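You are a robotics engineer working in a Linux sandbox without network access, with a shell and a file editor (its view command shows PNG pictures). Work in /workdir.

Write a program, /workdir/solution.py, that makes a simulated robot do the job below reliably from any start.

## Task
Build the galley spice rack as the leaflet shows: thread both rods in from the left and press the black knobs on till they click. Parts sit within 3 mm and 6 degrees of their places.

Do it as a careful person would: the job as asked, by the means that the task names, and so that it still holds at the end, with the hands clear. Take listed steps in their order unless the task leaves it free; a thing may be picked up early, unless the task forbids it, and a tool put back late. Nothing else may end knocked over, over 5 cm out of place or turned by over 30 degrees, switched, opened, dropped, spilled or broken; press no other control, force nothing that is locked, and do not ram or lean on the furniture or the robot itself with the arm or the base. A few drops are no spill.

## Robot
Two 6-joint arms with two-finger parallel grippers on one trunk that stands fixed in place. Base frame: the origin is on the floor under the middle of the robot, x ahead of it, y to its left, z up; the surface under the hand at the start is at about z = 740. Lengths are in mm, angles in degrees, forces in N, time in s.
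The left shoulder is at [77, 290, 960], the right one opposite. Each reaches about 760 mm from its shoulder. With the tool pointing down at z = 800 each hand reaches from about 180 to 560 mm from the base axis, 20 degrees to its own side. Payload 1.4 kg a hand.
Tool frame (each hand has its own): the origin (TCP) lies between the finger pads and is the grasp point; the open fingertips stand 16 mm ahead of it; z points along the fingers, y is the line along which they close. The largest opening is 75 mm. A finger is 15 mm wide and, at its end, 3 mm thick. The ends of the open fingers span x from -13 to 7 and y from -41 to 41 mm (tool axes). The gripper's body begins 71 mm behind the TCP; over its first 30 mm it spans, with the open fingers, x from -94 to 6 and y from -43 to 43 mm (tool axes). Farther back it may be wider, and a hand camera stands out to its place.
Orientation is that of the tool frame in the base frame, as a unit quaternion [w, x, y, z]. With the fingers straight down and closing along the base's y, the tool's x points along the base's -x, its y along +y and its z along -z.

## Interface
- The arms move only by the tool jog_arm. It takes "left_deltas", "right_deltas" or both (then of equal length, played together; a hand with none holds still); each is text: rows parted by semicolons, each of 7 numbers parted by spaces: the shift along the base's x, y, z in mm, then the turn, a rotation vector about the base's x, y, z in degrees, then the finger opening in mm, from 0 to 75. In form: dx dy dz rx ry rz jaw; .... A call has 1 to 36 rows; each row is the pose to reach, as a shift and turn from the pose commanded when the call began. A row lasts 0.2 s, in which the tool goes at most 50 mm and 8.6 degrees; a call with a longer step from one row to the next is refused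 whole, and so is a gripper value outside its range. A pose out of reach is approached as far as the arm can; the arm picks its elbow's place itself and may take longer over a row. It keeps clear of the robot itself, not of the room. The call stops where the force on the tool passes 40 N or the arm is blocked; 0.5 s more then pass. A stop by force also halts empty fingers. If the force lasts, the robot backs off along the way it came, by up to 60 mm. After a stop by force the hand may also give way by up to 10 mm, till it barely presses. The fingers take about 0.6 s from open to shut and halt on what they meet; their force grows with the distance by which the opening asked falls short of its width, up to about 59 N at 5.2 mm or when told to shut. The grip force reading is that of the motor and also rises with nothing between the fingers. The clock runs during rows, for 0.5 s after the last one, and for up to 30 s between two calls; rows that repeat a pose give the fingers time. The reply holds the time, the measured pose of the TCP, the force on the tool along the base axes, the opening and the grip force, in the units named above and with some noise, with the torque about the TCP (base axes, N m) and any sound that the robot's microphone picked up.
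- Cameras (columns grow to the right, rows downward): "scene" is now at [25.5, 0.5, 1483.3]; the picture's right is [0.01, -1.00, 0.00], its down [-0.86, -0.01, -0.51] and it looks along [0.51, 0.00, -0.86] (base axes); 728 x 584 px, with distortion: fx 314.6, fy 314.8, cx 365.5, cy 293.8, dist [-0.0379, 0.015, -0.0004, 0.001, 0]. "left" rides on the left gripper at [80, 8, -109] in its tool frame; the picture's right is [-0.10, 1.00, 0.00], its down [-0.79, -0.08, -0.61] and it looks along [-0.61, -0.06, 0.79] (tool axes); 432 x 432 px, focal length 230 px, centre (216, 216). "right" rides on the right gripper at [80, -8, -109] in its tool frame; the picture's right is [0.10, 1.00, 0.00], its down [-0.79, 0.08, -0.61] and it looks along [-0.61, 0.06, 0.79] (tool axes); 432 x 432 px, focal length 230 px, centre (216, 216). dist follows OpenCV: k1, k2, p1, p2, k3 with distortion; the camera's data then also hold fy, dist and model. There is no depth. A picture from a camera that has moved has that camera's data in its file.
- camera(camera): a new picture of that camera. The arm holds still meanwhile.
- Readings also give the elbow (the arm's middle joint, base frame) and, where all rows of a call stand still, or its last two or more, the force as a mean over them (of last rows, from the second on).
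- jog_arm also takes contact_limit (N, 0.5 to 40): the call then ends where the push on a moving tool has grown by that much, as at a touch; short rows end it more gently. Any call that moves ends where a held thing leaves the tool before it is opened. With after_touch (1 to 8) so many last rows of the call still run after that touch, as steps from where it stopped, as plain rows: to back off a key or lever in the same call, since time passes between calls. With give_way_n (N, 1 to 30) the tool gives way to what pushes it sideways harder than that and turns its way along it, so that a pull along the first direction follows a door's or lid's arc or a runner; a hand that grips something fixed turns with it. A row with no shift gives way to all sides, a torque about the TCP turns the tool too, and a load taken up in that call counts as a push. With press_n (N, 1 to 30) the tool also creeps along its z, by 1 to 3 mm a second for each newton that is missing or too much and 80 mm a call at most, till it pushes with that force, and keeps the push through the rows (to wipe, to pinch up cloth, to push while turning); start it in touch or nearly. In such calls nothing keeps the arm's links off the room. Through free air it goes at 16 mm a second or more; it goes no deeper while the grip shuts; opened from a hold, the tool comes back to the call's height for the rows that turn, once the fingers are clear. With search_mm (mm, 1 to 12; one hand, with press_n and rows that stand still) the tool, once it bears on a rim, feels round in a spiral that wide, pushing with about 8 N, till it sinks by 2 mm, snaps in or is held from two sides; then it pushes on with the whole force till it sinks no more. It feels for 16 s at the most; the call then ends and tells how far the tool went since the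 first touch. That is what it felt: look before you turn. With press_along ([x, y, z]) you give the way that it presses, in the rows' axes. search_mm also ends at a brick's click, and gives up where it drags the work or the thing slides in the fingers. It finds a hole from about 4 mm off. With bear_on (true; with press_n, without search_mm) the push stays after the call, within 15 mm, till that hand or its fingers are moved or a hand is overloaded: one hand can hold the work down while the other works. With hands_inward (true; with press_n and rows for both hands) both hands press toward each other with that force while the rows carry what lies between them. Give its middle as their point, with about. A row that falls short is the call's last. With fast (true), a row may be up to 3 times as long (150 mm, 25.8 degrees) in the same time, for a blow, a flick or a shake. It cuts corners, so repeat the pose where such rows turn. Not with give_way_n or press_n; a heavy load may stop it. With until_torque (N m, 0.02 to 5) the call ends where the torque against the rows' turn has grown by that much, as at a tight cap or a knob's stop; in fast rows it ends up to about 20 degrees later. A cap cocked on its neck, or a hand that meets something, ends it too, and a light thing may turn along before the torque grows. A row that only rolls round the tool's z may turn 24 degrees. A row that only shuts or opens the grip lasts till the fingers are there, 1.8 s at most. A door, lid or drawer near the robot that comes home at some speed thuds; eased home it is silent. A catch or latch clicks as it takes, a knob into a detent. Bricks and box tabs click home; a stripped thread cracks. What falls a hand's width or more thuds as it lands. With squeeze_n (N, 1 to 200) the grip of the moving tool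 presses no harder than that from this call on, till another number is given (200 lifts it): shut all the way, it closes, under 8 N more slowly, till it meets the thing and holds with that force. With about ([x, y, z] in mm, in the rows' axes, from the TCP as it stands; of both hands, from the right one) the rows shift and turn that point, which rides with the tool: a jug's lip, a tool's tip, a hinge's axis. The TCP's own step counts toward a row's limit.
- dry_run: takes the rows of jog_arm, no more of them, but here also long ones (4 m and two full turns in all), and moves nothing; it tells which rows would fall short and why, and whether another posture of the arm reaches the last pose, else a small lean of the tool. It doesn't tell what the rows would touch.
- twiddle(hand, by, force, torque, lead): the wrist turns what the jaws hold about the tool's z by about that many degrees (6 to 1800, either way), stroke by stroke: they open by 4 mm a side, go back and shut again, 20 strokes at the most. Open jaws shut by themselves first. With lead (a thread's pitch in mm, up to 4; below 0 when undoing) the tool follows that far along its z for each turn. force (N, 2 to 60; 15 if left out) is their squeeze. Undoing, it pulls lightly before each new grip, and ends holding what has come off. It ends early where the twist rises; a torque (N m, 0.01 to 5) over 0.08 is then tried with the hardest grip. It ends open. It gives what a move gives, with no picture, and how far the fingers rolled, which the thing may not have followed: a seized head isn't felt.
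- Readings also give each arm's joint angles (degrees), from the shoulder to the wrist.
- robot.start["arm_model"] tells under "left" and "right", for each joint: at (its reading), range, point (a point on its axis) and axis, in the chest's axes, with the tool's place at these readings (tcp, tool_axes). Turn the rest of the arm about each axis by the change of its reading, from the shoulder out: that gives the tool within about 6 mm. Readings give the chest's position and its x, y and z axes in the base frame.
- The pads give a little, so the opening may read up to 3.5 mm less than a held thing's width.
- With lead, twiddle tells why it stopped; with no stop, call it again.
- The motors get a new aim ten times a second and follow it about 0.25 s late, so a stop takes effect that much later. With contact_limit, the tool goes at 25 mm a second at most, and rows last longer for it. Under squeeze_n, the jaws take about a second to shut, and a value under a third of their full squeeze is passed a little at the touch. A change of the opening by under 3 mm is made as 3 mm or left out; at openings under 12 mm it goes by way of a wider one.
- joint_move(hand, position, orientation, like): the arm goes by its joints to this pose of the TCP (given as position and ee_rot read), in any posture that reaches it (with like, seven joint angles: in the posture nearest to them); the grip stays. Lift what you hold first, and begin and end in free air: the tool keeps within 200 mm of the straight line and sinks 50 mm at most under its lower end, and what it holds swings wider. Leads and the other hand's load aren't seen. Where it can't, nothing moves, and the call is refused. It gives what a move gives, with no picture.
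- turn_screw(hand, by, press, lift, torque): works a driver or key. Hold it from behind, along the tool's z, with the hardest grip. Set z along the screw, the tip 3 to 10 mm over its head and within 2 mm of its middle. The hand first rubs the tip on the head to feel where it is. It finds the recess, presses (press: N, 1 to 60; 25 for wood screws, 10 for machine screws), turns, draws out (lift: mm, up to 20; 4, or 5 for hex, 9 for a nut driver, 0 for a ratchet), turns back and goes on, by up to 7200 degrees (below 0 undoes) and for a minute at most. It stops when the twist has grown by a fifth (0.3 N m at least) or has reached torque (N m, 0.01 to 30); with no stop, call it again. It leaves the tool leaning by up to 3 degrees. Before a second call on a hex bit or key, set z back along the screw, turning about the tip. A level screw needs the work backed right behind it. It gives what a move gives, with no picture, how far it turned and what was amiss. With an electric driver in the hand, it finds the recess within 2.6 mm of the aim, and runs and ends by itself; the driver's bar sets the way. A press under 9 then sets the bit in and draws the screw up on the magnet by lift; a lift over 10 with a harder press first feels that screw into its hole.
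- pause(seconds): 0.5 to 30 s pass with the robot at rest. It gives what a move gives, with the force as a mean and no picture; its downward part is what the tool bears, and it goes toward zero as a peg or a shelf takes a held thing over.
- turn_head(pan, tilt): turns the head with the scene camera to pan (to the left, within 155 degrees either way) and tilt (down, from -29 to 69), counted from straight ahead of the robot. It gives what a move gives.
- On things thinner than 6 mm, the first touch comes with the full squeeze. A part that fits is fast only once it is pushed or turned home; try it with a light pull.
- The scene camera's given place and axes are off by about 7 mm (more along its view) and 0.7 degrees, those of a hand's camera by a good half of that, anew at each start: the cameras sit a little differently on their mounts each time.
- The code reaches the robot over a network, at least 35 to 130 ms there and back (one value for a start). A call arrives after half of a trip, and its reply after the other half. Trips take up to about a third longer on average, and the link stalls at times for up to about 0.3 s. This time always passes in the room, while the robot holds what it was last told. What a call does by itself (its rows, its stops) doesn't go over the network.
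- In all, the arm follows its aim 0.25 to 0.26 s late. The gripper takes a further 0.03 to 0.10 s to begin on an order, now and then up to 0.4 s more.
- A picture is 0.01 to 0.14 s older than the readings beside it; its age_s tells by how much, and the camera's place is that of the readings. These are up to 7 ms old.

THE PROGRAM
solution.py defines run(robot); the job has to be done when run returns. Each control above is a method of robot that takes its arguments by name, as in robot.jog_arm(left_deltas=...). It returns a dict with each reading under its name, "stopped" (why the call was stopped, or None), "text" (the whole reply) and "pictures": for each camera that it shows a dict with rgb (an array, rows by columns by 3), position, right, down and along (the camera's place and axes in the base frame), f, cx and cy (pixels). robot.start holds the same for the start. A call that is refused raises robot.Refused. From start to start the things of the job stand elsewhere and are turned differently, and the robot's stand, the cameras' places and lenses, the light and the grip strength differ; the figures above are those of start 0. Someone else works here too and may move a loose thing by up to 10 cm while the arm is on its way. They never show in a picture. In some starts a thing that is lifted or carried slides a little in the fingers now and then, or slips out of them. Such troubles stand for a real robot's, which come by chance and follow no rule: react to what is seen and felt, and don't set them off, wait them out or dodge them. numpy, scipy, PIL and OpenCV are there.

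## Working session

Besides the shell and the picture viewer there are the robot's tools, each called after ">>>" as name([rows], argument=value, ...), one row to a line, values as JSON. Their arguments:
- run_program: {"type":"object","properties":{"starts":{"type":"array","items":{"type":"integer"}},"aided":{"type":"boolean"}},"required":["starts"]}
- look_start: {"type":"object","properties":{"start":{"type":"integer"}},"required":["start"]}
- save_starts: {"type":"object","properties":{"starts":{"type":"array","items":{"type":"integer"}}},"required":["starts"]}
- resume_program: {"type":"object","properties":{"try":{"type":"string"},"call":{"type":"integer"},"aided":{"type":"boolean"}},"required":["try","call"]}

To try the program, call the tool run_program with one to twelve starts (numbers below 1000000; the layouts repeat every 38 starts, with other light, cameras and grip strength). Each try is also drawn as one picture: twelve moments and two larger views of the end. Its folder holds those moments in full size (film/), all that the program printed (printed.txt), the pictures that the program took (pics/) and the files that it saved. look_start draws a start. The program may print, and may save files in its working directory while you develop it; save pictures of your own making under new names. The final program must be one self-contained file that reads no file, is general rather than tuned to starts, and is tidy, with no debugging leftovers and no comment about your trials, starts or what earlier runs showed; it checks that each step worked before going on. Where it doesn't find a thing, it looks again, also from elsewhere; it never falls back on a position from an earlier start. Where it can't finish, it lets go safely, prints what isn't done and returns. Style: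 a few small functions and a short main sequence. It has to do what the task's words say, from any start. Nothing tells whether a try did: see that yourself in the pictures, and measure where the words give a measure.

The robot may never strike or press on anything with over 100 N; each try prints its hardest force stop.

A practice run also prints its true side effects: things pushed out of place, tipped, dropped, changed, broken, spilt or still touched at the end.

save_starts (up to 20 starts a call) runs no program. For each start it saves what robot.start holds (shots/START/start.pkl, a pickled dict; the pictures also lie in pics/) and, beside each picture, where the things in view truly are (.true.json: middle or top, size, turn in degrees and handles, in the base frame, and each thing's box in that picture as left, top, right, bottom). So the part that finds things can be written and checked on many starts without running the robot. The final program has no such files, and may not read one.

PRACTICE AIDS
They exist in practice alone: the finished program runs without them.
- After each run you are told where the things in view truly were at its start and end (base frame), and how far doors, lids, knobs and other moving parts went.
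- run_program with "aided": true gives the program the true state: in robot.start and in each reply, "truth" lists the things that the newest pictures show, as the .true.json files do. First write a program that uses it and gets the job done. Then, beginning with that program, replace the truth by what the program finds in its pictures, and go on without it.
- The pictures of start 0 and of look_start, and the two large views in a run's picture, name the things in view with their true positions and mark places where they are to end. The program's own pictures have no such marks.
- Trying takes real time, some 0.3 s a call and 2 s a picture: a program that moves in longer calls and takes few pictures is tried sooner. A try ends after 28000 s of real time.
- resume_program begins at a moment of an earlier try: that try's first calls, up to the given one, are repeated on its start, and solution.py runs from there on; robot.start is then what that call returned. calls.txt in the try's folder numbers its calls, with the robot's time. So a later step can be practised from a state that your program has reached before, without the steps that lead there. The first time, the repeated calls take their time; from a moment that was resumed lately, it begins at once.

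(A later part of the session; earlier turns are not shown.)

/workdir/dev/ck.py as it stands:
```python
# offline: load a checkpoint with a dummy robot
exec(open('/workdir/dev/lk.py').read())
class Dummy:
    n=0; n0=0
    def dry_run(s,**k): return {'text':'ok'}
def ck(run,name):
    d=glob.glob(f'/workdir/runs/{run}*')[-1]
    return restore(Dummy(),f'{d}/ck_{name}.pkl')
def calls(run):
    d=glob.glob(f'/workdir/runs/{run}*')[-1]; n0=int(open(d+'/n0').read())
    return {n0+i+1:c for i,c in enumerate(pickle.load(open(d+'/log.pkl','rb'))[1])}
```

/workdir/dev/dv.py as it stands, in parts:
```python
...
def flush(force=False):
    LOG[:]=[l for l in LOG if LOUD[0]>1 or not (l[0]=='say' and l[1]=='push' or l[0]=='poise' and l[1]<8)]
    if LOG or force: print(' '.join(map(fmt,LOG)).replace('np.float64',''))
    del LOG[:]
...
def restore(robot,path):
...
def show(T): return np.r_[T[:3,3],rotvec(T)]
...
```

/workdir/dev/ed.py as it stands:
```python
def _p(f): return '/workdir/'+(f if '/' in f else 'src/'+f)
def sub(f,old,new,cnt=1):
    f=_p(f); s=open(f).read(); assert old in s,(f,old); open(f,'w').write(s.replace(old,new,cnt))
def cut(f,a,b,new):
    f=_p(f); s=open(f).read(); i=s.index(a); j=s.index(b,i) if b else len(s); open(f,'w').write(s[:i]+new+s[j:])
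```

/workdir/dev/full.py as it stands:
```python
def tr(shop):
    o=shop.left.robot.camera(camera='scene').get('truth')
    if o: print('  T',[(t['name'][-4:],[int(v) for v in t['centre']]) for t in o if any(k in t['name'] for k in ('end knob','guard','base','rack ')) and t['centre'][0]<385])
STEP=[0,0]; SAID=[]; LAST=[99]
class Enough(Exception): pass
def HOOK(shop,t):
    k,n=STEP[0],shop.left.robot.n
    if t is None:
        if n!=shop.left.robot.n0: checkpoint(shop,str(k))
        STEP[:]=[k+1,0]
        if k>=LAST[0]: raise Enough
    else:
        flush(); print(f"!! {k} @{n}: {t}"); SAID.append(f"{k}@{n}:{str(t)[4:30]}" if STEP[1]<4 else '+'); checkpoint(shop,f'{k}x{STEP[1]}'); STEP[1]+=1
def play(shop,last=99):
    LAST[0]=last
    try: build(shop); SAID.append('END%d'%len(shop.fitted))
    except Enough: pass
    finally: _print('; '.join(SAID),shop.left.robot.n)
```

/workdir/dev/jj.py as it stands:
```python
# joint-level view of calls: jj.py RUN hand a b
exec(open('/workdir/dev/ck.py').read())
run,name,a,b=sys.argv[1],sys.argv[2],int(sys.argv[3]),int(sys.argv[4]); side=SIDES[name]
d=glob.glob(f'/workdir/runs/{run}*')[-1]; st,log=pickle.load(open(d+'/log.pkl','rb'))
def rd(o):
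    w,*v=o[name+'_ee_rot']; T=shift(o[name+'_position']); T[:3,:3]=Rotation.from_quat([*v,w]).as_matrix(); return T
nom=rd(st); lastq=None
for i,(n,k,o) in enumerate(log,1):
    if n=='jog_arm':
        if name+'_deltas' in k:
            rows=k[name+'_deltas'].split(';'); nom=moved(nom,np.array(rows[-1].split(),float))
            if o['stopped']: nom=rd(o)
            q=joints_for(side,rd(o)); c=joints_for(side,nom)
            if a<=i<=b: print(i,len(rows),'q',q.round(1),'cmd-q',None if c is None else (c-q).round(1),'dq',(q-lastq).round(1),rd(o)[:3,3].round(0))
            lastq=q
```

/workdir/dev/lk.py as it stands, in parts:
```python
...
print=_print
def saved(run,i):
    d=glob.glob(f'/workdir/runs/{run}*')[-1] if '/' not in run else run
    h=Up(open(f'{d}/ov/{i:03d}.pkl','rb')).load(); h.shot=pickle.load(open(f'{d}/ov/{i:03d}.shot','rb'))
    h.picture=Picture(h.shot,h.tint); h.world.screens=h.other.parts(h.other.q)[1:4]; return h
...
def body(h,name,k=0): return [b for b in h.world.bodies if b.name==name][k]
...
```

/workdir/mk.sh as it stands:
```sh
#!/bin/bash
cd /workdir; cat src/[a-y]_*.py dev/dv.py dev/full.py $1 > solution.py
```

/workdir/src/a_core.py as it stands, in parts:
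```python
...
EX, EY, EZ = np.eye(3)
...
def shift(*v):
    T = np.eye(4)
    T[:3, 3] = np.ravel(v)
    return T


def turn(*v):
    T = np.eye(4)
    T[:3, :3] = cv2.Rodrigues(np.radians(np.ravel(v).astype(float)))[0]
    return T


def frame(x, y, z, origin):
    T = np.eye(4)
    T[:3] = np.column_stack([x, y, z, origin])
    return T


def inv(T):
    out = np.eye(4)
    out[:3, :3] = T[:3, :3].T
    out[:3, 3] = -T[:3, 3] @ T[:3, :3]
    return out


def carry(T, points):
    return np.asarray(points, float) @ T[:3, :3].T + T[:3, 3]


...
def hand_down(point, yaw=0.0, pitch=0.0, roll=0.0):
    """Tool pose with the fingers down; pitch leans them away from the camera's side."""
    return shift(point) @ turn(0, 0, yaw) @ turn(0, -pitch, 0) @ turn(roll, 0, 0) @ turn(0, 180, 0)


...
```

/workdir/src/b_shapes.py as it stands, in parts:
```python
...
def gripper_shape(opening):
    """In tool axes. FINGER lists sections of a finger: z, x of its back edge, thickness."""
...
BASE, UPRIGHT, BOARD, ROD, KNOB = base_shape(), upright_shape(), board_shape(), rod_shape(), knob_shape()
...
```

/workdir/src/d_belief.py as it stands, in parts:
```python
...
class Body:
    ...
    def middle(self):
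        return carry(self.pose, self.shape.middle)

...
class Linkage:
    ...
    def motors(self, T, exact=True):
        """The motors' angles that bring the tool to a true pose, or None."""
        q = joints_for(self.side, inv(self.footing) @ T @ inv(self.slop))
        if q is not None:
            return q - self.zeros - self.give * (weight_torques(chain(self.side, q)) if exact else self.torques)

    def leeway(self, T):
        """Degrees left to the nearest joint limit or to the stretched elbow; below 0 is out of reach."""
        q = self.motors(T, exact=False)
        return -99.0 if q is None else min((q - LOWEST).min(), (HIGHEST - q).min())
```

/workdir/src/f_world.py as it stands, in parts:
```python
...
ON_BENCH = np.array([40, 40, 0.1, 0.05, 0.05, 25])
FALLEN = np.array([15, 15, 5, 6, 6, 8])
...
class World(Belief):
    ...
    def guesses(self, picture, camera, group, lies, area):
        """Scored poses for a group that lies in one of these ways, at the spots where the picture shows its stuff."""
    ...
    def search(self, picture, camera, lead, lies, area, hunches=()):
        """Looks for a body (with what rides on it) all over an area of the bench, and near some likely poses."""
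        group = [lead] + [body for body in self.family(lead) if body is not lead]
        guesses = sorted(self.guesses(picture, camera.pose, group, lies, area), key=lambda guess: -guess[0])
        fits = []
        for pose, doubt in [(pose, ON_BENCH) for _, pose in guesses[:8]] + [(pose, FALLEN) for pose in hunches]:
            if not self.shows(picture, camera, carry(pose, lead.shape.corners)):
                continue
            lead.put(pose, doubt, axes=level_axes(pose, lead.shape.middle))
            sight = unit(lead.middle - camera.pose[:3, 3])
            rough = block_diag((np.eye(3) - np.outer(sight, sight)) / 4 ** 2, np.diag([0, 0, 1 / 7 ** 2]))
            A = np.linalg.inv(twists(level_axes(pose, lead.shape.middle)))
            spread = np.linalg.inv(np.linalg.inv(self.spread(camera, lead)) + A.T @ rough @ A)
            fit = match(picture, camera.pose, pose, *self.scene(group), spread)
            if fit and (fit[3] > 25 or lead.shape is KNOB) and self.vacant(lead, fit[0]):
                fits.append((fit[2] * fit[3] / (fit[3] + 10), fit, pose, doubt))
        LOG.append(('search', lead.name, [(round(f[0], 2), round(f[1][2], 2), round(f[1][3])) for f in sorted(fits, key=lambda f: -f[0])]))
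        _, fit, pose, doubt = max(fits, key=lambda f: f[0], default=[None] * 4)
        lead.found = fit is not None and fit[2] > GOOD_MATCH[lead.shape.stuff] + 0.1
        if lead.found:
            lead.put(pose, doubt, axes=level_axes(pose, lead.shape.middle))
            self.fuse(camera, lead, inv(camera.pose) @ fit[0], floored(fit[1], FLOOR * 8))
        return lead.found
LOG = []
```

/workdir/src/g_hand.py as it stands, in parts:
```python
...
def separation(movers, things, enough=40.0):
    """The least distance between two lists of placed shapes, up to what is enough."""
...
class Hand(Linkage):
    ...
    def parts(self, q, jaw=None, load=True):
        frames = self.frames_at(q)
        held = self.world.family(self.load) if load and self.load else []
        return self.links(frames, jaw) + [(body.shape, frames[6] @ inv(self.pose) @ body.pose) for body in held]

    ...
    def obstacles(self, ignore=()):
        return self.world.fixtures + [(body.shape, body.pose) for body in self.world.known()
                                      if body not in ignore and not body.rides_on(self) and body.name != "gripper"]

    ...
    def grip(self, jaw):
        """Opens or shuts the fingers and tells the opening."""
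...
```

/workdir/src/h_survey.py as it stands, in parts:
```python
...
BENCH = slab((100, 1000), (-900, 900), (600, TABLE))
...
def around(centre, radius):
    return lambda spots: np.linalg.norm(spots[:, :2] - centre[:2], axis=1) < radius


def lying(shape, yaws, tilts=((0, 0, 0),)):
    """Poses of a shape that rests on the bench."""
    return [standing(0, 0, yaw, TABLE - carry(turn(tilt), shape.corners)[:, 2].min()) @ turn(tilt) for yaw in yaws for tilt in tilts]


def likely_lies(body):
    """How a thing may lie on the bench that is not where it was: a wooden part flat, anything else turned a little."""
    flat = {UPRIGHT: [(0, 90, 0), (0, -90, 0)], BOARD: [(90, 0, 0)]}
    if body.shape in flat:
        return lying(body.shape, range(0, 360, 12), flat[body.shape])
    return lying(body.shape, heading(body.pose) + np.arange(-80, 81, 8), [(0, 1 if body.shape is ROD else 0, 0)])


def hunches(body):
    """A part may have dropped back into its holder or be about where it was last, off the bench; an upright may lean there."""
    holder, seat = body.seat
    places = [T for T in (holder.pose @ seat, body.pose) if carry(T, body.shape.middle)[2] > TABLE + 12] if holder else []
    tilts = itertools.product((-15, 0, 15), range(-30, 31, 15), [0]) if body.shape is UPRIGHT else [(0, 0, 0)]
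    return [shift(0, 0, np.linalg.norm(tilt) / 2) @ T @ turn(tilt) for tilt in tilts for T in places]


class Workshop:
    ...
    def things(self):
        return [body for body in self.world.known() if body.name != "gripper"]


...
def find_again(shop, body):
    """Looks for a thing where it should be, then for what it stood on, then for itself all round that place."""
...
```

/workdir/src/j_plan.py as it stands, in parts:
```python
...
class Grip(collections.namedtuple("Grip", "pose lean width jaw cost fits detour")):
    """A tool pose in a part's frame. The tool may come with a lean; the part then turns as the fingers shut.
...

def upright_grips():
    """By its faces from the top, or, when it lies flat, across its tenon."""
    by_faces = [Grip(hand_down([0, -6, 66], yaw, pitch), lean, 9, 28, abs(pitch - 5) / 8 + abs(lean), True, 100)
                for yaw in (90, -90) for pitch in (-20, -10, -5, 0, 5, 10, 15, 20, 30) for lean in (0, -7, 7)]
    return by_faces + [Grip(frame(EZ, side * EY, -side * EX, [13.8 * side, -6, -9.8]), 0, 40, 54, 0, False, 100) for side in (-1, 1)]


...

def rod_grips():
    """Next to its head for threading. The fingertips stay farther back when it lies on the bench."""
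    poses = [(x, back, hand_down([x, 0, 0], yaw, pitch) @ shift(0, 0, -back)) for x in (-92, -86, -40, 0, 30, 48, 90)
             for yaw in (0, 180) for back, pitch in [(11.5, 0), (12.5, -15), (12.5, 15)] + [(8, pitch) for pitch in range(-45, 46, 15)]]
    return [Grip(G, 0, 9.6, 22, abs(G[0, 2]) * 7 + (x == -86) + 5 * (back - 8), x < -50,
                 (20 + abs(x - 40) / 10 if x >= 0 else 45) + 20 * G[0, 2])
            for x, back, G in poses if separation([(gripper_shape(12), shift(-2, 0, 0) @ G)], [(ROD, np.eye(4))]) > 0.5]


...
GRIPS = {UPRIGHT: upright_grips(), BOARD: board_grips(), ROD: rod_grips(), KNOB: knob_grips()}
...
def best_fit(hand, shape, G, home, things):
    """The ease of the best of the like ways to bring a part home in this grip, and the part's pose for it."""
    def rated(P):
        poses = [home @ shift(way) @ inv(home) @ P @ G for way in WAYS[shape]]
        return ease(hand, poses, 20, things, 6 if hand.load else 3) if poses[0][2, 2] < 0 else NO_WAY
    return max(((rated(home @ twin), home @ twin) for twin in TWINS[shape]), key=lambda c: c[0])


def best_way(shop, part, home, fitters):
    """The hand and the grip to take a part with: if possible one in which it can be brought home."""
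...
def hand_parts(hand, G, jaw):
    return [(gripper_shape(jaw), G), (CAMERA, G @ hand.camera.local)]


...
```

```bash
cd /workdir; cat > /tmp/e.py <<'E'
exec(open('dev/ed.py').read())
sub('h_survey.py','''    """How a thing may lie on the bench that is not where it was: a wooden part flat, anything else turned a little."""
    flat = {UPRIGHT: [(0, 90, 0), (0, -90, 0)], BOARD: [(90, 0, 0)]}
    if body.shape in flat:
        return lying(body.shape, range(0, 360, 12), flat[body.shape])''','''    """How a thing may lie that is not where it was: a wooden part flat or propped up, anything else turned a little."""
    fallen = {UPRIGHT: [(0, side * tilt, 0) for side in (-1, 1) for tilt in (70, 90, 110)], BOARD: [(tilt, 0, 0) for tilt in (70, 90, 110)]}
    if body.shape in fallen:
        return lying(body.shape, range(0, 360, 12), fallen[body.shape])''')
sub('f_world.py','''        fits = []
        for pose, doubt in [(pose, ON_BENCH) for _, pose in guesses[:8]] + [(pose, FALLEN) for pose in hunches]:''','''        flat = [pose for _, pose in guesses if np.abs(pose[2, :3]).max() > 0.99]
        propped = [pose for _, pose in guesses if np.abs(pose[2, :3]).max() <= 0.99]
        fits = []
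        for pose, doubt in [(pose, ON_BENCH) for pose in flat[:8]] + [(pose, FALLEN) for pose in [*propped[:8], *hunches]]:''')
E
python3 /tmp/e.py; cat > dev/q5.py <<'E'
exec(open('/workdir/dev/lk.py').read())
def go(run,i,name,k,P,seat):
    h=saved(run,i); b=body(h,name,k); b.found=False; b.parent=None; b.local=P; b.seat=(body(h,seat[0]),seat[1])
    t=time.process_time(); del LOG[:]
    ok=h.world.search(h.picture,h.camera,b,likely_lies(b),around(b.middle,170),hunches(b))
    print(run,i,ok,b.middle.round(),b.pose[2,:3].round(2),LOG[-1][2][:4],round(time.process_time()-t))
h=saved('076_start34',192); k=[i for i in range(3) if not body(h,'upright',i).located][0]; P=body(h,'upright',k).pose; print(k,show(P))
for i in (192,196,199,202,205,208,211): go('076_start34',i,'upright',k,P,('upright holder',shift((-52,0,52)[k],7,23)))
E
python3 dev/q5.py | sed 's/np.float64//g'
```

```text
2 [349.99  99.69 801.3   -1.06  -7.44 -84.4 ]
076_start34 192 True [408. 145. 763.] [0.92 0.04 0.38] [((0.51), (0.56), 97), ((0.37), (0.44), 52), ((0.35), (0.43), 48), ((0.35), (0.41), 68)] 7
076_start34 196 True [408. 144. 761.] [ 0.93 -0.    0.37] [((0.49), (0.57), 64), ((0.49), (0.56), 62), ((0.35), (0.43), 43), ((0.34), (0.38), 71)] 8
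076_start34 199 True [404. 143. 760.] [0.95 0.07 0.31] [((0.53), (0.62), 60), ((0.53), (0.62), 60), ((0.38), (0.42), 88), ((0.36), (0.43), 46)] 8
076_start34 202 True [408. 145. 761.] [0.94 0.04 0.33] [((0.5), (0.58), 71), ((0.31), (0.34), 85), ((0.29), (0.34), 69), ((0.28), (0.31), 75)] 7
076_start34 205 True [406. 143. 760.] [0.95 0.02 0.32] [((0.52), (0.62), 51), ((0.52), (0.62), 51), ((0.31), (0.38), 52), ((0.29), (0.33), 69)] 8
076_start34 208 True [406. 141. 761.] [0.93 0.04 0.37] [((0.51), (0.57), 79), ((0.34), (0.42), 49), ((0.34), (0.4), 60), ((0.34), (0.38), 81)] 7
076_start34 211 True [407. 145. 763.] [0.93 0.01 0.37] [((0.52), (0.6), 69), ((0.52), (0.6), 69), ((0.36), (0.41), 68), ((0.34), (0.39), 64)] 8
```

```bash
cd /workdir; python3 dev/jj.py 076_start34 left 176 190; ls runs/076_start34/ov | grep jpg | tr '\n' ' ' | cut -c1-600; python3 - <<'E'
exec(open('/workdir/dev/ck.py').read())
s=ck('076_start34','2'); print(show(s.holders[0].pose), show(s.base.pose), [show(u.pose) for u in s.uprights])
s=ck('076_start34','3x0'); print(show(s.holders[0].pose), [show(u.pose) for u in s.uprights], show(s.left.pose))
E
```

```text
177 10 q [-22.9  53.3 -37.   64.5  13.4 -59.4] cmd-q [ 0.5  2.3 -0.9  0.6  0.9  0.7] dq [ 1.   2.4  7.  -9.   0.2  1.3] [522. 107. 861.]
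178 10 q [-22.7  53.7 -38.9  66.1  13.5 -59.6] cmd-q [ 0.4  2.  -2.3  1.4  0.2 -0. ] dq [ 0.2  0.3 -1.9  1.5  0.1 -0.1] [524. 108. 867.]
180 13 q [-22.6  53.8 -34.8  61.6  13.6 -59.6] cmd-q [ 0.3  1.9 -2.1  1.4  0.2  0. ] dq [ 0.1  0.1  4.1 -4.5  0.1  0. ] [525. 109. 848.]
181 11 q [-22.6  53.6 -34.4  61.4  13.5 -59.5] cmd-q [ 0.2  2.1 -2.3  1.6  0.3 -0. ] dq [ 0.1 -0.2  0.5 -0.2 -0.1  0. ] [524. 109. 848.]
182 12 q [-22.6  54.5 -32.   58.2  13.6 -59.6] cmd-q [ 0.2  1.9 -2.1  1.4  0.2 -0. ] dq [-0.   0.9  2.4 -3.2  0.1 -0. ] [524. 109. 830.]
183 3 q [-22.6  54.8 -32.5  58.6  13.6 -59.6] cmd-q [ 0.2  1.6 -1.5  1.   0.1  0. ] dq [-0.   0.3 -0.5  0.4  0.  -0. ] [524. 109. 830.]
184 21 q [-22.6  54.4 -41.9  69.2  13.6 -59.5] cmd-q [ 0.1  1.4 -2.1  1.   0.2 -0.1] dq [ 0.  -0.3 -9.4 10.6 -0.   0. ] [522. 110. 874.]
187 18 q [-32.   11.5  28.3  30.6   8.2 -40.7] cmd-q [0. 0. 0. 0. 0. 0.] dq [ -9.4 -43.   70.2 -38.6  -5.4  18.8] [354. 111. 868.]
189 20 q [-47.9  15.2   8.2  56.9  15.3  13.9] cmd-q [-0.1  1.2 -1.4  0.7  0.8  2.1] dq [-16.    3.7 -20.2  26.3   7.1  54.7] [324.  88. 937.]
190 20 q [-62.4  18.8 -10.   80.8  21.9  64.7] cmd-q [ 0.2  1.3 -1.4  0.5  0.6  1.5] dq [-14.5   3.6 -18.2  23.9   6.7  50.7] [ 305.   45. 1018.]
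008.jpg 011.jpg 014.jpg 017.jpg 020.jpg 024.jpg 027.jpg 030.jpg 033.jpg 036.jpg 039.jpg 042.jpg 045.jpg 051.jpg 054.jpg 058.jpg 061.jpg 064.jpg 067.jpg 070.jpg 073.jpg 077.jpg 082.jpg 086.jpg 099.jpg 103.jpg 106.jpg 111.jpg 114.jpg 117.jpg 122.jpg 127.jpg 130.jpg 133.jpg 145.jpg 148.jpg 150.jpg 155.jpg 158.jpg 161.jpg 172.jpg 173.jpg 176.jpg 179.jpg 185.jpg 192.jpg 196.jpg 199.jpg 202.jpg 205.jpg 208.jpg 211.jpg 214.jpg 217.jpg 220.jpg 224.jpg 227.jpg 231.jpg 235.jpg 239.jpg 242.jpg 245.jpg 248.jpg 251.jpg 254.jpg 258.jpg 261.jpg 264.jpg 267.jpg 270.jpg 273.jpg 276.jpg 279.jpg 282.jpg 285.jpg 
[477.53 138.51 740.03   0.     0.   -55.89] [314.19   2.07 739.99  -0.    -0.02 -90.52] [array([315.12,   2.07, 758.01,   0.04,   0.  , -90.49]), array([313.97, -97.94, 757.98,   0.05,  -0.01, -90.46]), array([512.62,  99.23, 763.01,  -0.14,  -0.02, -55.83])]
[478.   138.79 740.03   0.     0.   -55.61] [array([315.2 ,   2.04, 758.01,   0.03,   0.  , -90.48]), array([314.06, -97.97, 757.98,   0.05,  -0.01, -90.45]), array([349.99,  99.69, 801.3 ,  -1.06,  -7.44, -84.4 ])] [338.02 105.1  866.72  -8.92 160.53  -6.83]
```

```bash
cd /workdir; cat > dev/e21.py <<'E'

def main(robot):
    LOUD[:]=[0]; shop=restore(robot,'/workdir/runs/076_start34/ck_3x0.pkl'); STEP[:]=[0,0]
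    for b in shop.world.bodies:
        if not b.located: find_again(shop,b)
    play(shop,3); tr(shop)
E
./mk.sh dev/e21.py
```

```text
(no output)
```

>>> resume_program(try="076_start34", call=187, aided=true)

```text
start 34: the program ran to its end; ended at 580 s after 92 calls; force stops 0; side effects: none; picture: runs/077_start34/film.png
truly, at the start (base frame, mm): spice rack base middle [359.0, -124.0, 749.0], turned -64.0 degrees; rack upright middle [466.0, 200.0, 797.0], turned -54.0 degrees; rack upright middle [497.0, 158.0, 797.0], turned -54.0 degrees; rack upright middle [527.0, 116.0, 797.0], turned -54.0 degrees; rack back board middle [621.0, 2.0, 788.0], turned -82.0 degrees; guard rail rod middle [571.0, -292.0, 761.0], turned -77.0 degrees; guard rail rod middle [618.0, -281.0, 761.0], turned -77.0 degrees; rail end knob middle [493.0, -270.0, 750.0], turned 84.0 degrees; rail end knob middle [397.0, -341.0, 750.0], turned 125.0 degrees; battery gauge middle [480.0, 340.0, 759.0], turned -90.0 degrees; switch panel middle [520.0, 535.0, 765.0], turned -90.0 degrees; charging outlet middle [565.0, 350.0, 760.0], turned -90.0 degrees; rail rest middle [594.0, -284.0, 751.0], turned -77.0 degrees; power outlet middle [565.0, 280.0, 760.0], turned -90.0 degrees; upright holder middle [491.0, 154.0, 751.0], turned -54.0 degrees; dimmer unit middle [640.0, 350.0, 762.0], turned -90.0 degrees
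truly, at the end (base frame, mm): spice rack base middle [324.0, -31.0, 749.0], turned -97.0 degrees; rack upright middle [325.0, -31.0, 792.0], turned -97.0 degrees; rack upright middle [314.0, -130.0, 792.0], turned -96.0 degrees; rack upright middle [421.0, 157.0, 760.0], turned -144.0 degrees; rack back board middle [621.0, 2.0, 788.0], turned -82.0 degrees; guard rail rod middle [571.0, -292.0, 761.0], turned -77.0 degrees; guard rail rod middle [618.0, -281.0, 761.0], turned -77.0 degrees; rail end knob middle [493.0, -270.0, 750.0], turned 84.0 degrees; rail end knob middle [397.0, -341.0, 750.0], turned 125.0 degrees; battery gauge middle [480.0, 340.0, 759.0], turned -90.0 degrees; switch panel middle [520.0, 535.0, 765.0], turned -90.0 degrees; charging outlet middle [565.0, 350.0, 760.0], turned -90.0 degrees; power outlet middle [565.0, 280.0, 760.0], turned -90.0 degrees; upright holder middle [491.0, 154.0, 751.0], turned -54.0 degrees; rail rest middle [594.0, -284.0, 751.0], turned -77.0 degrees; dimmer unit middle [640.0, 350.0, 762.0], turned -90.0 degrees
3@194:and can take the upright; 3@196:and can take the upright; 3@196:and can take the upright; 3@211:and can take the upright; +; +; +; +; +; +; +; +; +; + 278
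```

```bash
cd /workdir; cut -c1-200 runs/077_start34/log.txt | head -20; cat > dev/q6.py <<'E'
exec(open('/workdir/dev/ck.py').read())
s=ck('077_start34','3x0'); u=s.uprights[2]; print(show(u.pose),u.pose[2,:3],carry(u.pose,u.shape.corners)[:,2].min())
print('base',show(s.base.pose),'holder',show(s.holders[0].pose), separation([(UPRIGHT,u.pose)],[(BASE,s.base.pose)]))
for h in s.hands:
    for g in GRIPS[UPRIGHT]:
        T=u.pose@g.taken
        if g.width==40 or (not g.lean and T[2,2]<-.3):
            q=h.motors(T,False)
            print(h.name,g.width,T[2,2].round(2),round(h.leeway(T)),[(b.name,round(separation(h.parts(q,g.jaw,False),[(b.shape,b.pose)],9),1)) for b in s.things() if separation(h.parts(q,g.jaw,False),[(b.shape,b.pose)],9)<5] if q is not None else None, round(separation(h.parts(q,g.jaw,False),[BENCH],9),1) if q is not None else None)
E
python3 dev/q6.py
```

```text
    search upright[((0.52), (0.59), 68), ((0.36), (0.41), 70), ((0.35), (0.39), 85), ((0.33), (0.37), 88)]
== 0 at call 194 t=390.8 cpu=9
== 1 at call 194 t=390.8 cpu=9
== 2 at call 194 t=390.8 cpu=9
[take upright right -999.5 1 [  0.    -6.    66.   124.72 124.72  -5.45]]
!! 3 @194: no hand can take the upright
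== 3x0 at call 194 t=390.8 cpu=9
[take upright right -999.19 1 [ 13.8  -6.   -9.8  -0.  -90.   -0. ]]
!! 3 @196: no hand can take the upright
== 3x1 at call 196 t=395.0 cpu=10
[take upright left -999.85 1 [-13.8   -6.    -9.8  127.28   0.   127.28]]
!! 3 @196: no hand can take the upright
== 3x2 at call 196 t=395.0 cpu=10
[slide 4 4 left [100.04  -5.29  99.93] [314.1    2.55 739.98  -0.    -0.01 -90.39] [320.    0.  742.    0.    0.  -67.5]]
[take upright right -999.77 1 [ 13.8  -6.   -9.8  -0.  -90.   -0. ]]
!! 3 @211: no hand can take the upright
== 3x3 at call 211 t=431.6 cpu=21
[take upright right -999.47 1 [  0.    -6.    66.   124.72 124.72  -5.45]]
!! 3 @214: no hand can take the upright
== 3x4 at call 214 t=443.2 cpu=21
[ 382.71  122.31  749.99  -84.08  -34.5  -116.6 ] [0.95 0.04 0.3 ] 739.9032648024107
base [314.1    2.55 739.98  -0.    -0.01 -90.39] holder [477.52 138.98 740.04   0.     0.   -55.56] 2.2478223362877685
left 9 -0.3 -99 None None
left 9 -0.3 -99 None None
left 9 -0.3 -99 None None
left 9 -0.3 -99 None None
left 9 -0.3 -99 None None
left 9 -0.3 -99 None None
left 9 -0.3 -99 None None
left 40 0.95 -99 None None
left 40 -0.95 26 [('base', np.float64(2.0)), ('upright', np.float64(-2.5)), ('upright', np.float64(3.0))] 1.5
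right 9 -0.3 -99 None None
right 9 -0.3 -99 None None
right 9 -0.3 -99 None None
right 9 -0.3 -99 None None
right 9 -0.3 -99 None None
right 9 -0.3 -99 None None
right 9 -0.3 -99 None None
right 40 0.95 -99 None None
right 40 -0.95 -45 [('base', np.float64(1.8)), ('upright', np.float64(-2.8)), ('upright', np.float64(3.2))] 1.4
```

```bash
cd /workdir; cat > /tmp/e.py <<'E'
exec(open('dev/ed.py').read())
cut('j_plan.py','def upright_grips():','def rod_grips():','''def edge_grips(shape, tips, across, normal, width, jaw, detour):
    """Grips for a flat part that has fallen over: from either face, the fingertips round one of these points."""
    poses = [frame(np.cross(y, z), y, z, tip + depth * z) @ turn(0, pitch, 0) @ shift(0, 0, -16)
             for tip in tips for y in (across, -across) for z in (normal, -normal)
             for pitch in (-20, 0, 20) for depth in (shape.high @ normal - 2.3, shape.high @ normal - 3.8)]
    return [Grip(G, 0, width, jaw, 0, False, detour - 4 * abs(G[:3, 3] @ normal - 16 * np.sign(G[:3, 3] @ normal)))
            for G in poses if separation([(gripper_shape(jaw), G)], [(shape, np.eye(4))]) > 1.5]


def upright_grips():
    """By its faces from the top; fallen over, across its tenon or the prong behind its slot."""
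    by_faces = [Grip(hand_down([0, -6, 66], yaw, pitch), lean, 9, 28, abs(pitch - 5) / 8 + abs(lean), True, 100)
                for yaw in (90, -90) for pitch in (-20, -10, -5, 0, 5, 10, 15, 20, 30) for lean in (0, -7, 7)]
    return (by_faces + edge_grips(UPRIGHT, [(0, -6, -10), (0, -6, -14)], EY, EX, 40, 52, 110)
            + edge_grips(UPRIGHT, [(0, 36.4, 70)], EY, EX, 9.2, 13, 140))


def board_grips():
    """By its faces from the top; fallen over, across the tab at its end."""
    by_faces = [Grip(hand_down([x, 0, z], 0, pitch), lean, 7, 30, abs(pitch - 10) / 8 + abs(lean) * 0.6 + abs(x) / 20 + (z - 64) / 2,
                     abs(x) < 80, 25 - abs(x) / 20)
                for x in (-105, -70, -40, 40, 70, 105) for z in (64, 74) for pitch in (-20, 0, 15, 30, 45, 60, 70)
                for lean in range(-20, 21, 5)]
    return by_faces + edge_grips(BOARD, [(111.5, 0, 28)], EX, EY, 12.9, 19, 110)


''')
E
python3 /tmp/e.py; cat > dev/q6.py <<'E'
exec(open('/workdir/dev/ck.py').read())
print([(k is UPRIGHT,[(w,sum(g.width==w for g in v)) for w in {g.width for g in v}]) for k,v in GRIPS.items()])
s=ck('077_start34','3x0'); u=s.uprights[2]
for h in s.hands[:1]:
    for g in GRIPS[UPRIGHT]:
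        T=u.pose@g.taken
        if not g.fits and T[2,2]<0 and h.leeway(T)>0:
            q=h.motors(T,False)
            print(h.name,g.width,g.pose[:3,3].round(),round(g.detour),T[2,2].round(2),round(h.leeway(T)),[(b.name,float(round(separation(h.parts(q,g.jaw,False),[(b.shape,b.pose)],9),1))) for b in s.things() if separation(h.parts(q,g.jaw,False),[(b.shape,b.pose)],9)<5], round(separation(h.parts(q,g.jaw,False),[BENCH],9),1))
print(best_way(s,u,s.base.pose@shift(-100,.7,18),s.hands))
E
python3 dev/q6.py
```

```text
[(True, [(40, 32), (9, 54), (9.2, 12)]), (False, [(12.9, 22), (7, 756)]), (False, [(9.6, 121)]), (False, [(19, 96)])]
left 40 [ 14.  -6. -10.] 101 -0.95 26 [('base', 1.0), ('upright', -1.8), ('upright', 3.2)] 1.5
left 40 [ 15.  -6. -10.] 107 -0.95 26 [('base', 1.8), ('upright', -2.1), ('upright', 3.2)] 2.9
left 40 [ 13.  -6. -15.] 97 -0.79 36 [('base', -6.9), ('upright', -18.1), ('upright', 3.6)] -0.6
left 40 [ 14.  -6. -15.] 103 -0.79 36 [('base', -5.5), ('upright', -16.8), ('upright', 3.6)] 0.8
left 40 [ 13.  -6. -15.] 97 -0.79 35 [('upright', 2.2), ('upright', 2.2)] -0.5
left 40 [ 14.  -6. -15.] 103 -0.79 35 [('upright', 2.6), ('upright', 2.2)] 0.9
left 40 [13. -6. -9.] 97 -1.0 17 [('upright', 4.0)] 2.0
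left 40 [14. -6. -9.] 103 -1.0 17 [('upright', 4.0)] 3.5
left 40 [ 14.  -6. -14.] 101 -0.95 27 [('base', -0.5), ('upright', -4.4)] 0.3
left 40 [ 15.  -6. -14.] 107 -0.95 27 [('base', 0.9), ('upright', -4.3)] 1.7
left 40 [ 13.  -6. -19.] 97 -0.79 37 [('base', -8.1), ('upright', -19.6)] -1.8
left 40 [ 14.  -6. -19.] 103 -0.79 37 [('base', -7.4), ('upright', -18.2)] -0.4
left 40 [ 13.  -6. -19.] 97 -0.79 34 [('base', 3.1), ('upright', 2.3)] -1.7
left 40 [ 14.  -6. -19.] 103 -0.79 34 [('base', 3.2), ('upright', 2.4)] -0.3
left 40 [ 14.  -6. -14.] 101 -0.95 43 [('upright', 1.9)] 0.3
left 40 [ 15.  -6. -14.] 107 -0.95 43 [('upright', 2.7)] 1.7
left 9.2 [14. 36. 75.] 133 -1.0 7 [('upright', 1.5)] 9
left 9.2 [14. 36. 70.] 131 -0.95 15 [('upright holder', 4.9), ('upright', 1.5)] 9
left 9.2 [15. 36. 70.] 137 -0.95 15 [('upright', 1.7)] 9
left 9.2 [14. 36. 65.] 133 -0.79 47 [('upright holder', 4.3), ('upright', 1.7)] 9
left 9.2 [14. 36. 70.] 131 -0.95 53 [('upright holder', 4.9), ('upright', 1.7)] 9
left 9.2 [15. 36. 70.] 137 -0.95 53 [('upright', 1.7)] 9
(np.float64(-76.90783427584606), <__main__.Hand object at 0x7f38a6435a90>, Grip(pose=array([[-0.34,  0.  , -0.94, 12.84],
       [ 0.  ,  1.  ,  0.  , -6.  ],
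       [ 0.94,  0.  , -0.34, -8.53],
       [ 0.  ,  0.  ,  0.  ,  1.  ]]), lean=0, width=40, jaw=52, cost=0, fits=np.False_, detour=np.float64(97.34032773029814)))
```

```bash
cd /workdir; cat > /tmp/e.py <<'E'
exec(open('dev/ed.py').read())
cut('j_plan.py','def edge_grips(','def upright_grips():','''def edge_grips(shape, tips, across, normal, width, jaw, detour):
    """Grips for a flat part that has fallen over: from either face, with the fingertips to both sides of a point."""
    grips = [Grip(frame(np.cross(y, z), y, z, tip + (shape.high @ normal - spare) * z) @ turn(0, pitch, 0) @ shift(0, 0, -16),
                  0, width, jaw, 4 * spare, False, detour)
             for tip in tips for y in (across, -across) for z in (normal, -normal) for pitch in (-20, 0, 20) for spare in (2.3, 3.8)]
    return [grip for grip in grips if separation([(gripper_shape(jaw), grip.pose)], [(shape, np.eye(4))]) > 1.5]


''')
sub('j_plan.py','40, 52, 110)','40, 52, 90)'); sub('j_plan.py','9.2, 13, 140)','9.2, 13, 120)'); sub('j_plan.py','12.9, 19, 110)','12.9, 19, 90)')
E
python3 /tmp/e.py; ./mk.sh dev/e21.py; cat dev/e20.py; cat src/l_fit.py
```

```text
# drop tests: lay a part on the bench, forget it, go on
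def main(robot):
    LOUD[:]=[0]; shop=restore(robot,CK)
    hand=take(shop,[p for p in PARTS(shop) if p not in shop.fitted][:1]); part=hand.load
    set_down(hand); park(hand); flush(); print('laid',show(part.pose),truth(shop,''.join(NAME)))
    part.found=False; find_again(shop,part); flush(); print('found',show(part.pose),part.middle)
    play(shop,LASTK); tr(shop)
CK='/workdir/runs/069_start13/ck_6.pkl'; PARTS=lambda s:s.rods; NAME='rail rod'; LASTK=7


# ---------------------------------------------------------------- fitting the parts

def feel_in(fit, side, end):
    """Dips a corner of the tenon into the slot, slides it to the slot's corner and rights the upright there."""
    way, tilt = np.array([side, end, 1]), np.array([-end, side, 1])
    fit.poise(way * [-2.8, -2.5, 19], tilt * [5, 7, 0], (1, 1.5, 1))
    offset = fit.push((way * [-2.8, -2.5, 14.5], tilt * [5, 7, 0], way * [0, 0, -1]),
                      (way * [0.7, 0.5, 13], tilt * [5, 7, 0], way * [0.8, 0.5, -1]))
    for k in range(7):
        if k and offset[2] < 11.5:
            return fit.push((offset * [1, 1, 0], LEVEL, [0, 0, -3]))[2] < 3
        if offset[2] > 14.5 and (offset * way)[:2].max() > 3:
            break
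        goal, force = way * [0.7, 1.5, offset[2] - 2.5], way * [0.7 + 0.1 * k, 0.9 + 0.25 * k, -1 - 0.3 * k]
        offset = fit.push(*[(goal, tilt * [4, 3, twist * min(k, 2.5)], force) for twist in (0.8, -0.8, 0)])
    return False


def fit_upright(shop, hand, home):
    """Feeling for the slot drags the base a little, so it is done toward where the base should be."""
    wanted = carry(inv(shop.base.pose) @ shop.site, home[:3, 3]) - home[:3, 3] + RANDOM.normal(0, 8, 3)
    for side, end in sorted(itertools.product((-1, 1), repeat=2), key=lambda way: -wanted[:2] @ way):
        fit = Fitting(hand, shop.base, home, [4.3 * side, -6 + 19.5 * end, -16])
        hover = fit.tool([0, 0, 26], [-5 * end, 7 * side, 0])
        if hand.clearance(hover, ROBOT, margin=9) > 0:
            break
    hand.travel(hover)
    fit.watch(shop.base, [1, 1, 0.3, 0, 0, 0.3], 0.6)
    fit.make_room(NONE)
    with fit.or_back([0, 0, 34]):
        require(feel_in(fit, side, end), "the upright doesn't go into its slot")
    settle(shop, hand, home, [0.2, 0.4, 0.2, 0.5, 0.8, 0.4])


def lower(fit, start, goal, spots, within):
    """Lowers a part from one height to another. Where it catches, it is lifted and tried at the next spot."""
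    for spot in spots:
        fit.poise([*spot, start], within=within)
        if fit.push(([*spot, goal], LEVEL, NONE), step=2)[2] < goal + 4:
            return True
        fit.push(([*fit.offset[:2], start + 2], LEVEL, NONE), step=2.5)
    return False


def fit_board(shop, hand, home):
    """Lowers the board's notches over the uprights, then its upper half into their slots."""
    fit = Fitting(hand, shop.base, home, [0, 0, 30])
    hand.travel(fit.tool([0, 0, 100]))
    fit.watch(shop.base, [0.5, 1, 0.2, 0, 1, 3], 0.8)
    fit.make_room(NONE)
    with fit.or_back([0, 0, 104]):
        require(lower(fit, 89, 73, [(0, 0), (0, 0), (1.5, 0), (-1.5, 0)], (0.8, 1.2, 1.5)), "the back board catches on the uprights")
        fit.push(([fit.offset[0] / 2, 0, 50], LEVEL, NONE), step=3)
        require(lower(fit, 47, 32, [(0, 0), (0, 1.2), (0, -1.2), (0, 0)], (1.2, 0.5, 1.5)), "the back board misses its slots")
        if fit.push((fit.offset * [1, 1, 0], LEVEL, NONE), step=2.5)[2] > 1.5:
            fit.push(*[(fit.offset * [1, 1, 0], [twist, twist, 0], [0, 0, -4]) for twist in (1, -1, 0)])
        require(fit.offset[2] < 2.5, "the back board doesn't go home")
    settle(shop, hand, home, [0.4, 0.4, 0.2, 0.5, 0.2, 0.2])


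def softness(hand, T, rack):
    """By how many mm a newton the tool gives at a pose: along the rack and, counting less, across it.
    A pose from which a hard press would have to be commanded beyond a joint's limit counts as very soft."""
    with hand.imagined(T):
        levers = hand.joint_levers(T[:3, 3]) @ rack.pose[:3, :2]
        gives = levers * 0.18 / np.pi / STIFFNESS[:, None]
        beyond = (np.abs(hand.q + 35 * hand.side * gives[:, 0]) - HIGHEST + 3).max()
    return (levers * gives).sum(0) @ [1, 0.4] + max(beyond, 0)


def pressing_pose(hand, rack, point, start):
    """The stiffest clear pose, in the rack's frame, for pressing along it on a point with the shut fingertips."""
    things = hand.obstacles()
    poses = [hand_down(point, yaw + 90 - 90 * hand.side, pitch) @ turn(0, 0, spin)
             for yaw in range(-30, 31, 10) for pitch in range(45, 86, 5) for spin in range(-180, 180, 15)]
    poses = [G @ shift(-np.clip(G[0, :3] * 60 * hand.side, [-6.8, -2.8, 16], [6.8, 2.8, 16])) for G in poses]
    near, far = (rack.pose @ shift(x, 0, 0) for x in (0, start - 20 * hand.side))
    poses = [G for G in poses if min(hand.leeway(near @ G), hand.leeway(far @ G)) > 5]
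    walls = [thing for thing in things if thing[0] not in (ROD, KNOB)]
    for G in sorted(poses, key=lambda G: softness(hand, near @ G, rack)):
        if hand.clearance(far @ G, things, 0) > 12 and hand.clearance(near @ G @ shift(0, 0, -12), walls, 0) > 6:
            return G
    raise NoWay(f"the {hand.name} hand can't press on the rack")


def presser(hand, rack, point, start):
    """Brings the shut fingertips to just before a thing that is to be pressed from an offset to a point."""
    G = pressing_pose(hand, rack, point, start)
    fit = Fitting(hand, rack, G, carry(inv(G), point))
    LOG.append(('say', 'presser', softness(hand, rack.pose @ fit.home, rack), show(fit.home)))
    hand.travel(fit.tool([start - 20 * hand.side, 0, 14]), 0)
    hand.look()
    hand.glide(fit.tool([start - 15 * hand.side, 0, 0]), 3)
    fit.poise([start - 6 * hand.side, 0, 0], within=(3, 2, 2))
    return fit


def press(fits, force):
    """Two hands press toward each other along the rack; the one that holds the knob also keeps the rack down.
    True if something snaps in."""
    paths = {}
    for fit in fits:
        across = [0, 0, -0.1 * force] if fit.hand.load else fit.offset * [0, -0.2, -0.2]
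        push = fit.place[:3, :3] @ (force * fit.hand.side * EX + across)
        paths[fit.hand] = fit.hand.pushing([(fit.tool(fit.offset * [1, 0, 0]), push)], fit.tip, 1.5)
    rows = max(map(len, paths.values()))
    drive({hand: path + path[-1:] * (rows - len(path)) for hand, path in paths.items()})
    LOG.append(('say', 'press', force, *[f.offset.round(1) for f in fits]))
    return "snap" in fits[0].hand.reply["text"]


def advance(fit, offset):
    """Pushes a rod on. The rack slides along if the rod catches, so a look tells whether it got there."""
    fit.push((offset, LEVEL, NONE), step=2.5)
    fit.rack.loosen([3, 1.5, 0, 0, 0, 1])
    fit.hand.other.look()
    LOG.append(('say', 'advance', np.array(offset), fit.offset))
    return fit.offset[0] > offset[0] - 5.5


def thread(fit, x):
    """Takes the pin into a hole at whose rim the shaft would catch at offset x, and tries spot after spot for the shaft."""
    for _ in range(3):
        fit.poise([x - 17, 0, 0.7], within=(2, 0.8, 0.8))
        if advance(fit, [x - 2, 0, 0.7]):
            break
        fit.push(([x - 20, *fit.offset[1:]], LEVEL, NONE), step=2.5)
    else:
        return False
    for y, z in [(0, 0), (0, 0), *ring(1.2, n=5), *ring(2.2, n=7)]:
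        fit.poise([x - 3, y, z + 0.7], within=(1.5, 0.5, 0.5))
        if advance(fit, [x + 10, y, z + 0.7]):
            return True
    return False


def fit_rod(shop, hand, home):
    """Threads a rod through two uprights, which is as far as the fingers on its shaft allow."""
    base, rod, fit = shop.base, hand.load, Fitting(hand, shop.base, home, [113.5, 0, 0])
    hand.travel(fit.tool([-240, 0, 0]))
    fit.watch(base, [0.1, 1, 1, 0, 1, 1], 1.8)
    view(hand.other, carry(base.pose, [50, 0, 40]), (220, 320), lambda T: -T[1, 3])
    fit.make_room([-78, 0, 0])
    with fit.or_back([-245, 0, 0]):
        require(thread(fit, -210.5) and advance(fit, [-128, 0, 0.7]) and thread(fit, -110.5), "the rod misses a hole")
        advance(fit, [-79, 0, 0.4])
    rod.put(shift(fit.offset[0], 0, 0) @ home, [3, 0.5, 0.5, 0, 0.3, 0.3], base)
    shop.fitted.append(rod)
    let_go(hand, 30)


def push_home(shop, rod, home):
    """Pushes a threaded rod's head up to the first upright."""
    hand = shop.left
    place_base(shop)
    fit = presser(hand, shop.base, carry(home, [-113.5, 0, 0]), rod.local[0, 3] - home[0, 3])
    for _ in range(4):
        fit.push(([1, 0, 0], LEVEL, NONE), step=2.5)
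        rod.put(shift(fit.offset[0], 0, 0) @ home, [3, 0.5, 0.5, 0, 0.3, 0.3], shop.base)
        shop.base.loosen([5, 2, 0, 0, 0, 1.5])
        hand.look()
        LOG.append(('say', 'rod at', fit.offset, rod.local[:3, 3]))
        if fit.offset[0] > -2.5:
            rod.put(home, [1, 0.4, 0.4, 0, 0.2, 0.2], shop.base)
            fit.push(([-25, 0, 0], LEVEL, NONE), step=4)
            return
    fit.push((fit.offset - [25, 0, 0], LEVEL, NONE), step=4)
    raise Trouble("the rod doesn't go home")


def press_on(back, fit):
    """Presses harder and harder until the knob snaps on, unless it is not on its pin or a finger slips.
    Tells whether it snapped and how far it stayed from its seat."""
    for force in (5, 9, 13, 17, 20, 23, 26, 29, 32, 35, 38):
        snapped = press([back, fit], force)
        apart, aside = fit.offset[0] - back.offset[0], np.abs([*back.offset[1:], *fit.offset[1:]]).max()
        if snapped or (force > 10 and apart > 5) or apart < -9 or aside > 9:
            break
    return press([back, fit], 0) or snapped, apart


def rethink(hand, balks):
    """After two failed presses a knob is taken anew. If it never got onto its pin, it is the wrong way round."""
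    if len(balks) > 1:
        hand.hold_grip = hand.hold_grip._replace(fits=False)
        if all(7 < apart < 12 for apart in balks):
            hand.load.put(hand.load.local @ turn(0, 0, 180), np.ones(6), hand)
        balks.clear()


def fit_knob(shop, hand, home):
    """Holds the knob still before the rod's pin. The other hand slides the rack up to it and backs the rod's head."""
    base, fit = shop.base, Fitting(hand, shop.base, home, [10, 0, 0])
    hand.travel(fit.tool([30, 0, 0]))
    fit.watch(base, [0.2, 1, 1, 0, 0.1, 0.1], 1.3)
    back = presser(hand.other, base, [-109.5, *home[1:3, 3]], 0)
    back.push((NONE, LEVEL, [0.5, 0, 0]))
    fit.line_up([13.5, 0.3, 0], (1.3, 0.5, 0.5))
    slid = back.push(([6, 0, 0], LEVEL, [2.3, 0, 0]))[0]
    base.local = base.local @ shift(slid, 0, 0)
    base.loosen([2, 1, 0, 0, 0, 0.7])
    for eye in shop.hands:
        eye.look()
    snapped, apart = press_on(back, fit)
    back.push((back.offset - [25, 0, 0], LEVEL, NONE), step=4)
    if not snapped:
        fit.push((fit.offset + [22, 0, 0], LEVEL, NONE), step=3)
    base.loosen([10, 4, 0, 0, 0, 2])
    hand.look()
    if not snapped and fit.offset[0] > 3:
        shop.balks.append(apart)
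        rethink(hand, shop.balks)
        raise Trouble("the knob doesn't snap on")
    hand.load.put(home, [1, 0.5, 0.5, 3, 1, 1], base)
    shop.fitted.append(hand.load)
    let_go(hand, 38)


def settle(shop, hand, home, play):
    """Lets go of a part and makes sure by sight that it sits at its home."""
    part = hand.load
    shop.base.local = shop.base.local @ shift((inv(shop.base.pose) @ part.pose @ inv(home))[:3, 3] * [1, 1, 0])
    shop.base.loosen([2, 2, 0, 0, 0, 1.5])
    part.put(home, [1, 1, 2, 2, 2, 1.5], shop.base)
    let_go(hand, hand.hold_grip.jaw)
    seen = hand.other.look().get(part) or hand.look().get(part)
    seen = seen or view(hand, part.middle, (220, 320), lambda T: 0).get(part)
    miss = step_of(inv(home) @ part.local)
    LOG.append(('say', 'seated', miss))
    if not seen:
        raise Lost(part)
    require(np.abs(miss).max() < 3, f"the {part.name} doesn't sit at its place")
    shop.world.fuse(shop.base, part, home, np.diag(1 / np.square(play)))
    shop.fitted.append(part)


def fetch(shop, parts, home, fitters):
    """Gets one of these parts into a hand that can fit it. Gives that hand and the part's home on the rack."""
    parts = [part for part in parts if part not in shop.fitted]
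    for _ in range(4):
        hand = next((hand for hand in shop.hands if hand.load), None)
        if hand is None:
            hand = take(shop, parts, shop.base.pose @ home, fitters)
        score, P = best_fit(hand, hand.load.shape, inv(hand.load.local), shop.base.pose @ home, hand.obstacles())
        if score > NO_WAY and hand in fitters and hand.hold_grip.fits:
            return hand, inv(shop.base.pose) @ P
        LOG.append(('say', 'regrip', score))
        regrip(hand, shop.base.pose @ home)
    raise Trouble("no grip was found")
```

>>> resume_program(try="076_start34", call=187, aided=true)

```text
start 34: the program ran to its end; ended at 631 s after 117 calls; force stops 0; side effects: sr upright3 is still touched; picture: runs/078_start34/film.png
truly, at the start (base frame, mm): spice rack base middle [359.0, -124.0, 749.0], turned -64.0 degrees; rack upright middle [466.0, 200.0, 797.0], turned -54.0 degrees; rack upright middle [497.0, 158.0, 797.0], turned -54.0 degrees; rack upright middle [527.0, 116.0, 797.0], turned -54.0 degrees; rack back board middle [621.0, 2.0, 788.0], turned -82.0 degrees; guard rail rod middle [571.0, -292.0, 761.0], turned -77.0 degrees; guard rail rod middle [618.0, -281.0, 761.0], turned -77.0 degrees; rail end knob middle [493.0, -270.0, 750.0], turned 84.0 degrees; rail end knob middle [397.0, -341.0, 750.0], turned 125.0 degrees; battery gauge middle [480.0, 340.0, 759.0], turned -90.0 degrees; switch panel middle [520.0, 535.0, 765.0], turned -90.0 degrees; charging outlet middle [565.0, 350.0, 760.0], turned -90.0 degrees; rail rest middle [594.0, -284.0, 751.0], turned -77.0 degrees; power outlet middle [565.0, 280.0, 760.0], turned -90.0 degrees; upright holder middle [491.0, 154.0, 751.0], turned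 -54.0 degrees; dimmer unit middle [640.0, 350.0, 762.0], turned -90.0 degrees
truly, at the end (base frame, mm): spice rack base middle [376.0, -5.0, 749.0], turned -87.0 degrees; rack upright middle [376.0, -5.0, 792.0], turned -87.0 degrees; rack upright middle [382.0, -105.0, 792.0], turned -88.0 degrees; rack upright middle [241.0, 384.0, 1008.0], turned -6.0 degrees; rack back board middle [621.0, 2.0, 788.0], turned -82.0 degrees; guard rail rod middle [571.0, -292.0, 761.0], turned -77.0 degrees; guard rail rod middle [618.0, -281.0, 761.0], turned -77.0 degrees; rail end knob middle [493.0, -270.0, 750.0], turned 84.0 degrees; rail end knob middle [397.0, -341.0, 750.0], turned 125.0 degrees; battery gauge middle [480.0, 340.0, 759.0], turned -90.0 degrees; switch panel middle [520.0, 535.0, 765.0], turned -90.0 degrees; charging outlet middle [565.0, 350.0, 760.0], turned -90.0 degrees; power outlet middle [565.0, 280.0, 760.0], turned -90.0 degrees; rail rest middle [594.0, -284.0, 751.0], turned -77.0 degrees; upright holder middle [491.0, 154.0, 751.0], turned -54.0 degrees; dimmer unit middle [640.0, 350.0, 762.0], turned -90.0 degrees
3@204:upright can't be handed ov; 3@206:upright can't be handed ov; 3@206:upright can't be handed ov; 3@224:upright can't be handed ov; +; +; +; +; +; +; +; +; +; + 303
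```

```bash
cd /workdir; cut -c1-200 runs/078_start34/log.txt | sed -n 5,9p; cat > dev/q7.py <<'E'
exec(open('/workdir/dev/ck.py').read())
s=ck('078_start34','3x0'); h=s.left; u=h.load; print(show(inv(u.local)), h.width)
home=s.base.pose@shift(-100,.7,18); taker=h.other; things=taker.obstacles([u])
for g in GRIPS[UPRIGHT]:
    if g.fits and not g.lean:
        print(show(g.pose).round(), round(best_fit(taker,UPRIGHT,g.pose,home,things)[0]), round(best_fit(h,UPRIGHT,g.pose,home,h.obstacles([u]))[0]), round(separation(hand_parts(taker, g.pose, 36), hand_parts(h, inv(u.local), 36), 20)))
E
python3 dev/q7.py
```

```text
[take upright left -84.05 0 [  14.34   -6.     -8.53   -0.   -110.     -0.  ]]
[regrip -1000.0]
!! 3 @204: the upright can't be handed over
== 3x0 at call 204 t=407.6 cpu=10
[regrip -1000.0]
[  14.55   -6.47   -9.77   -0.36 -109.69    0.57] 38.8
[   0.   -6.   66.  116. -116.   21.] -1000 28 15
[   0.   -6.   66.  122. -122.   11.] -1000 34 16
[   0.   -6.   66.  125. -125.    5.] 16 34 17
[   0.   -6.   66. -127.  127.    0.] 27 34 15
[   0.   -6.   66. -125.  125.    5.] 34 34 14
[   0.   -6.   66. -122.  122.   11.] 31 34 14
[   0.   -6.   66. -119.  119.   16.] -1000 34 14
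[   0.   -6.   66. -116.  116.   21.] -1000 2 14
[   0.   -6.   66. -110.  110.   30.] -1000 -1000 14
[   0.   -6.   66. -116. -116.  -21.] 18 -1000 14
[   0.   -6.   66. -122. -122.  -11.] 19 -1000 14
[   0.   -6.   66. -125. -125.   -5.] 17 -1000 14
[  0.  -6.  66. 127. 127.  -0.] 16 -1000 15
[  0.  -6.  66. 125. 125.  -5.] 14 -1000 17
[  0.  -6.  66. 122. 122. -11.] -1000 -1000 16
[  0.  -6.  66. 119. 119. -16.] -1000 -1000 15
[  0.  -6.  66. 116. 116. -21.] -1000 -1000 15
[  0.  -6.  66. 110. 110. -30.] -1000 -1000 15
```

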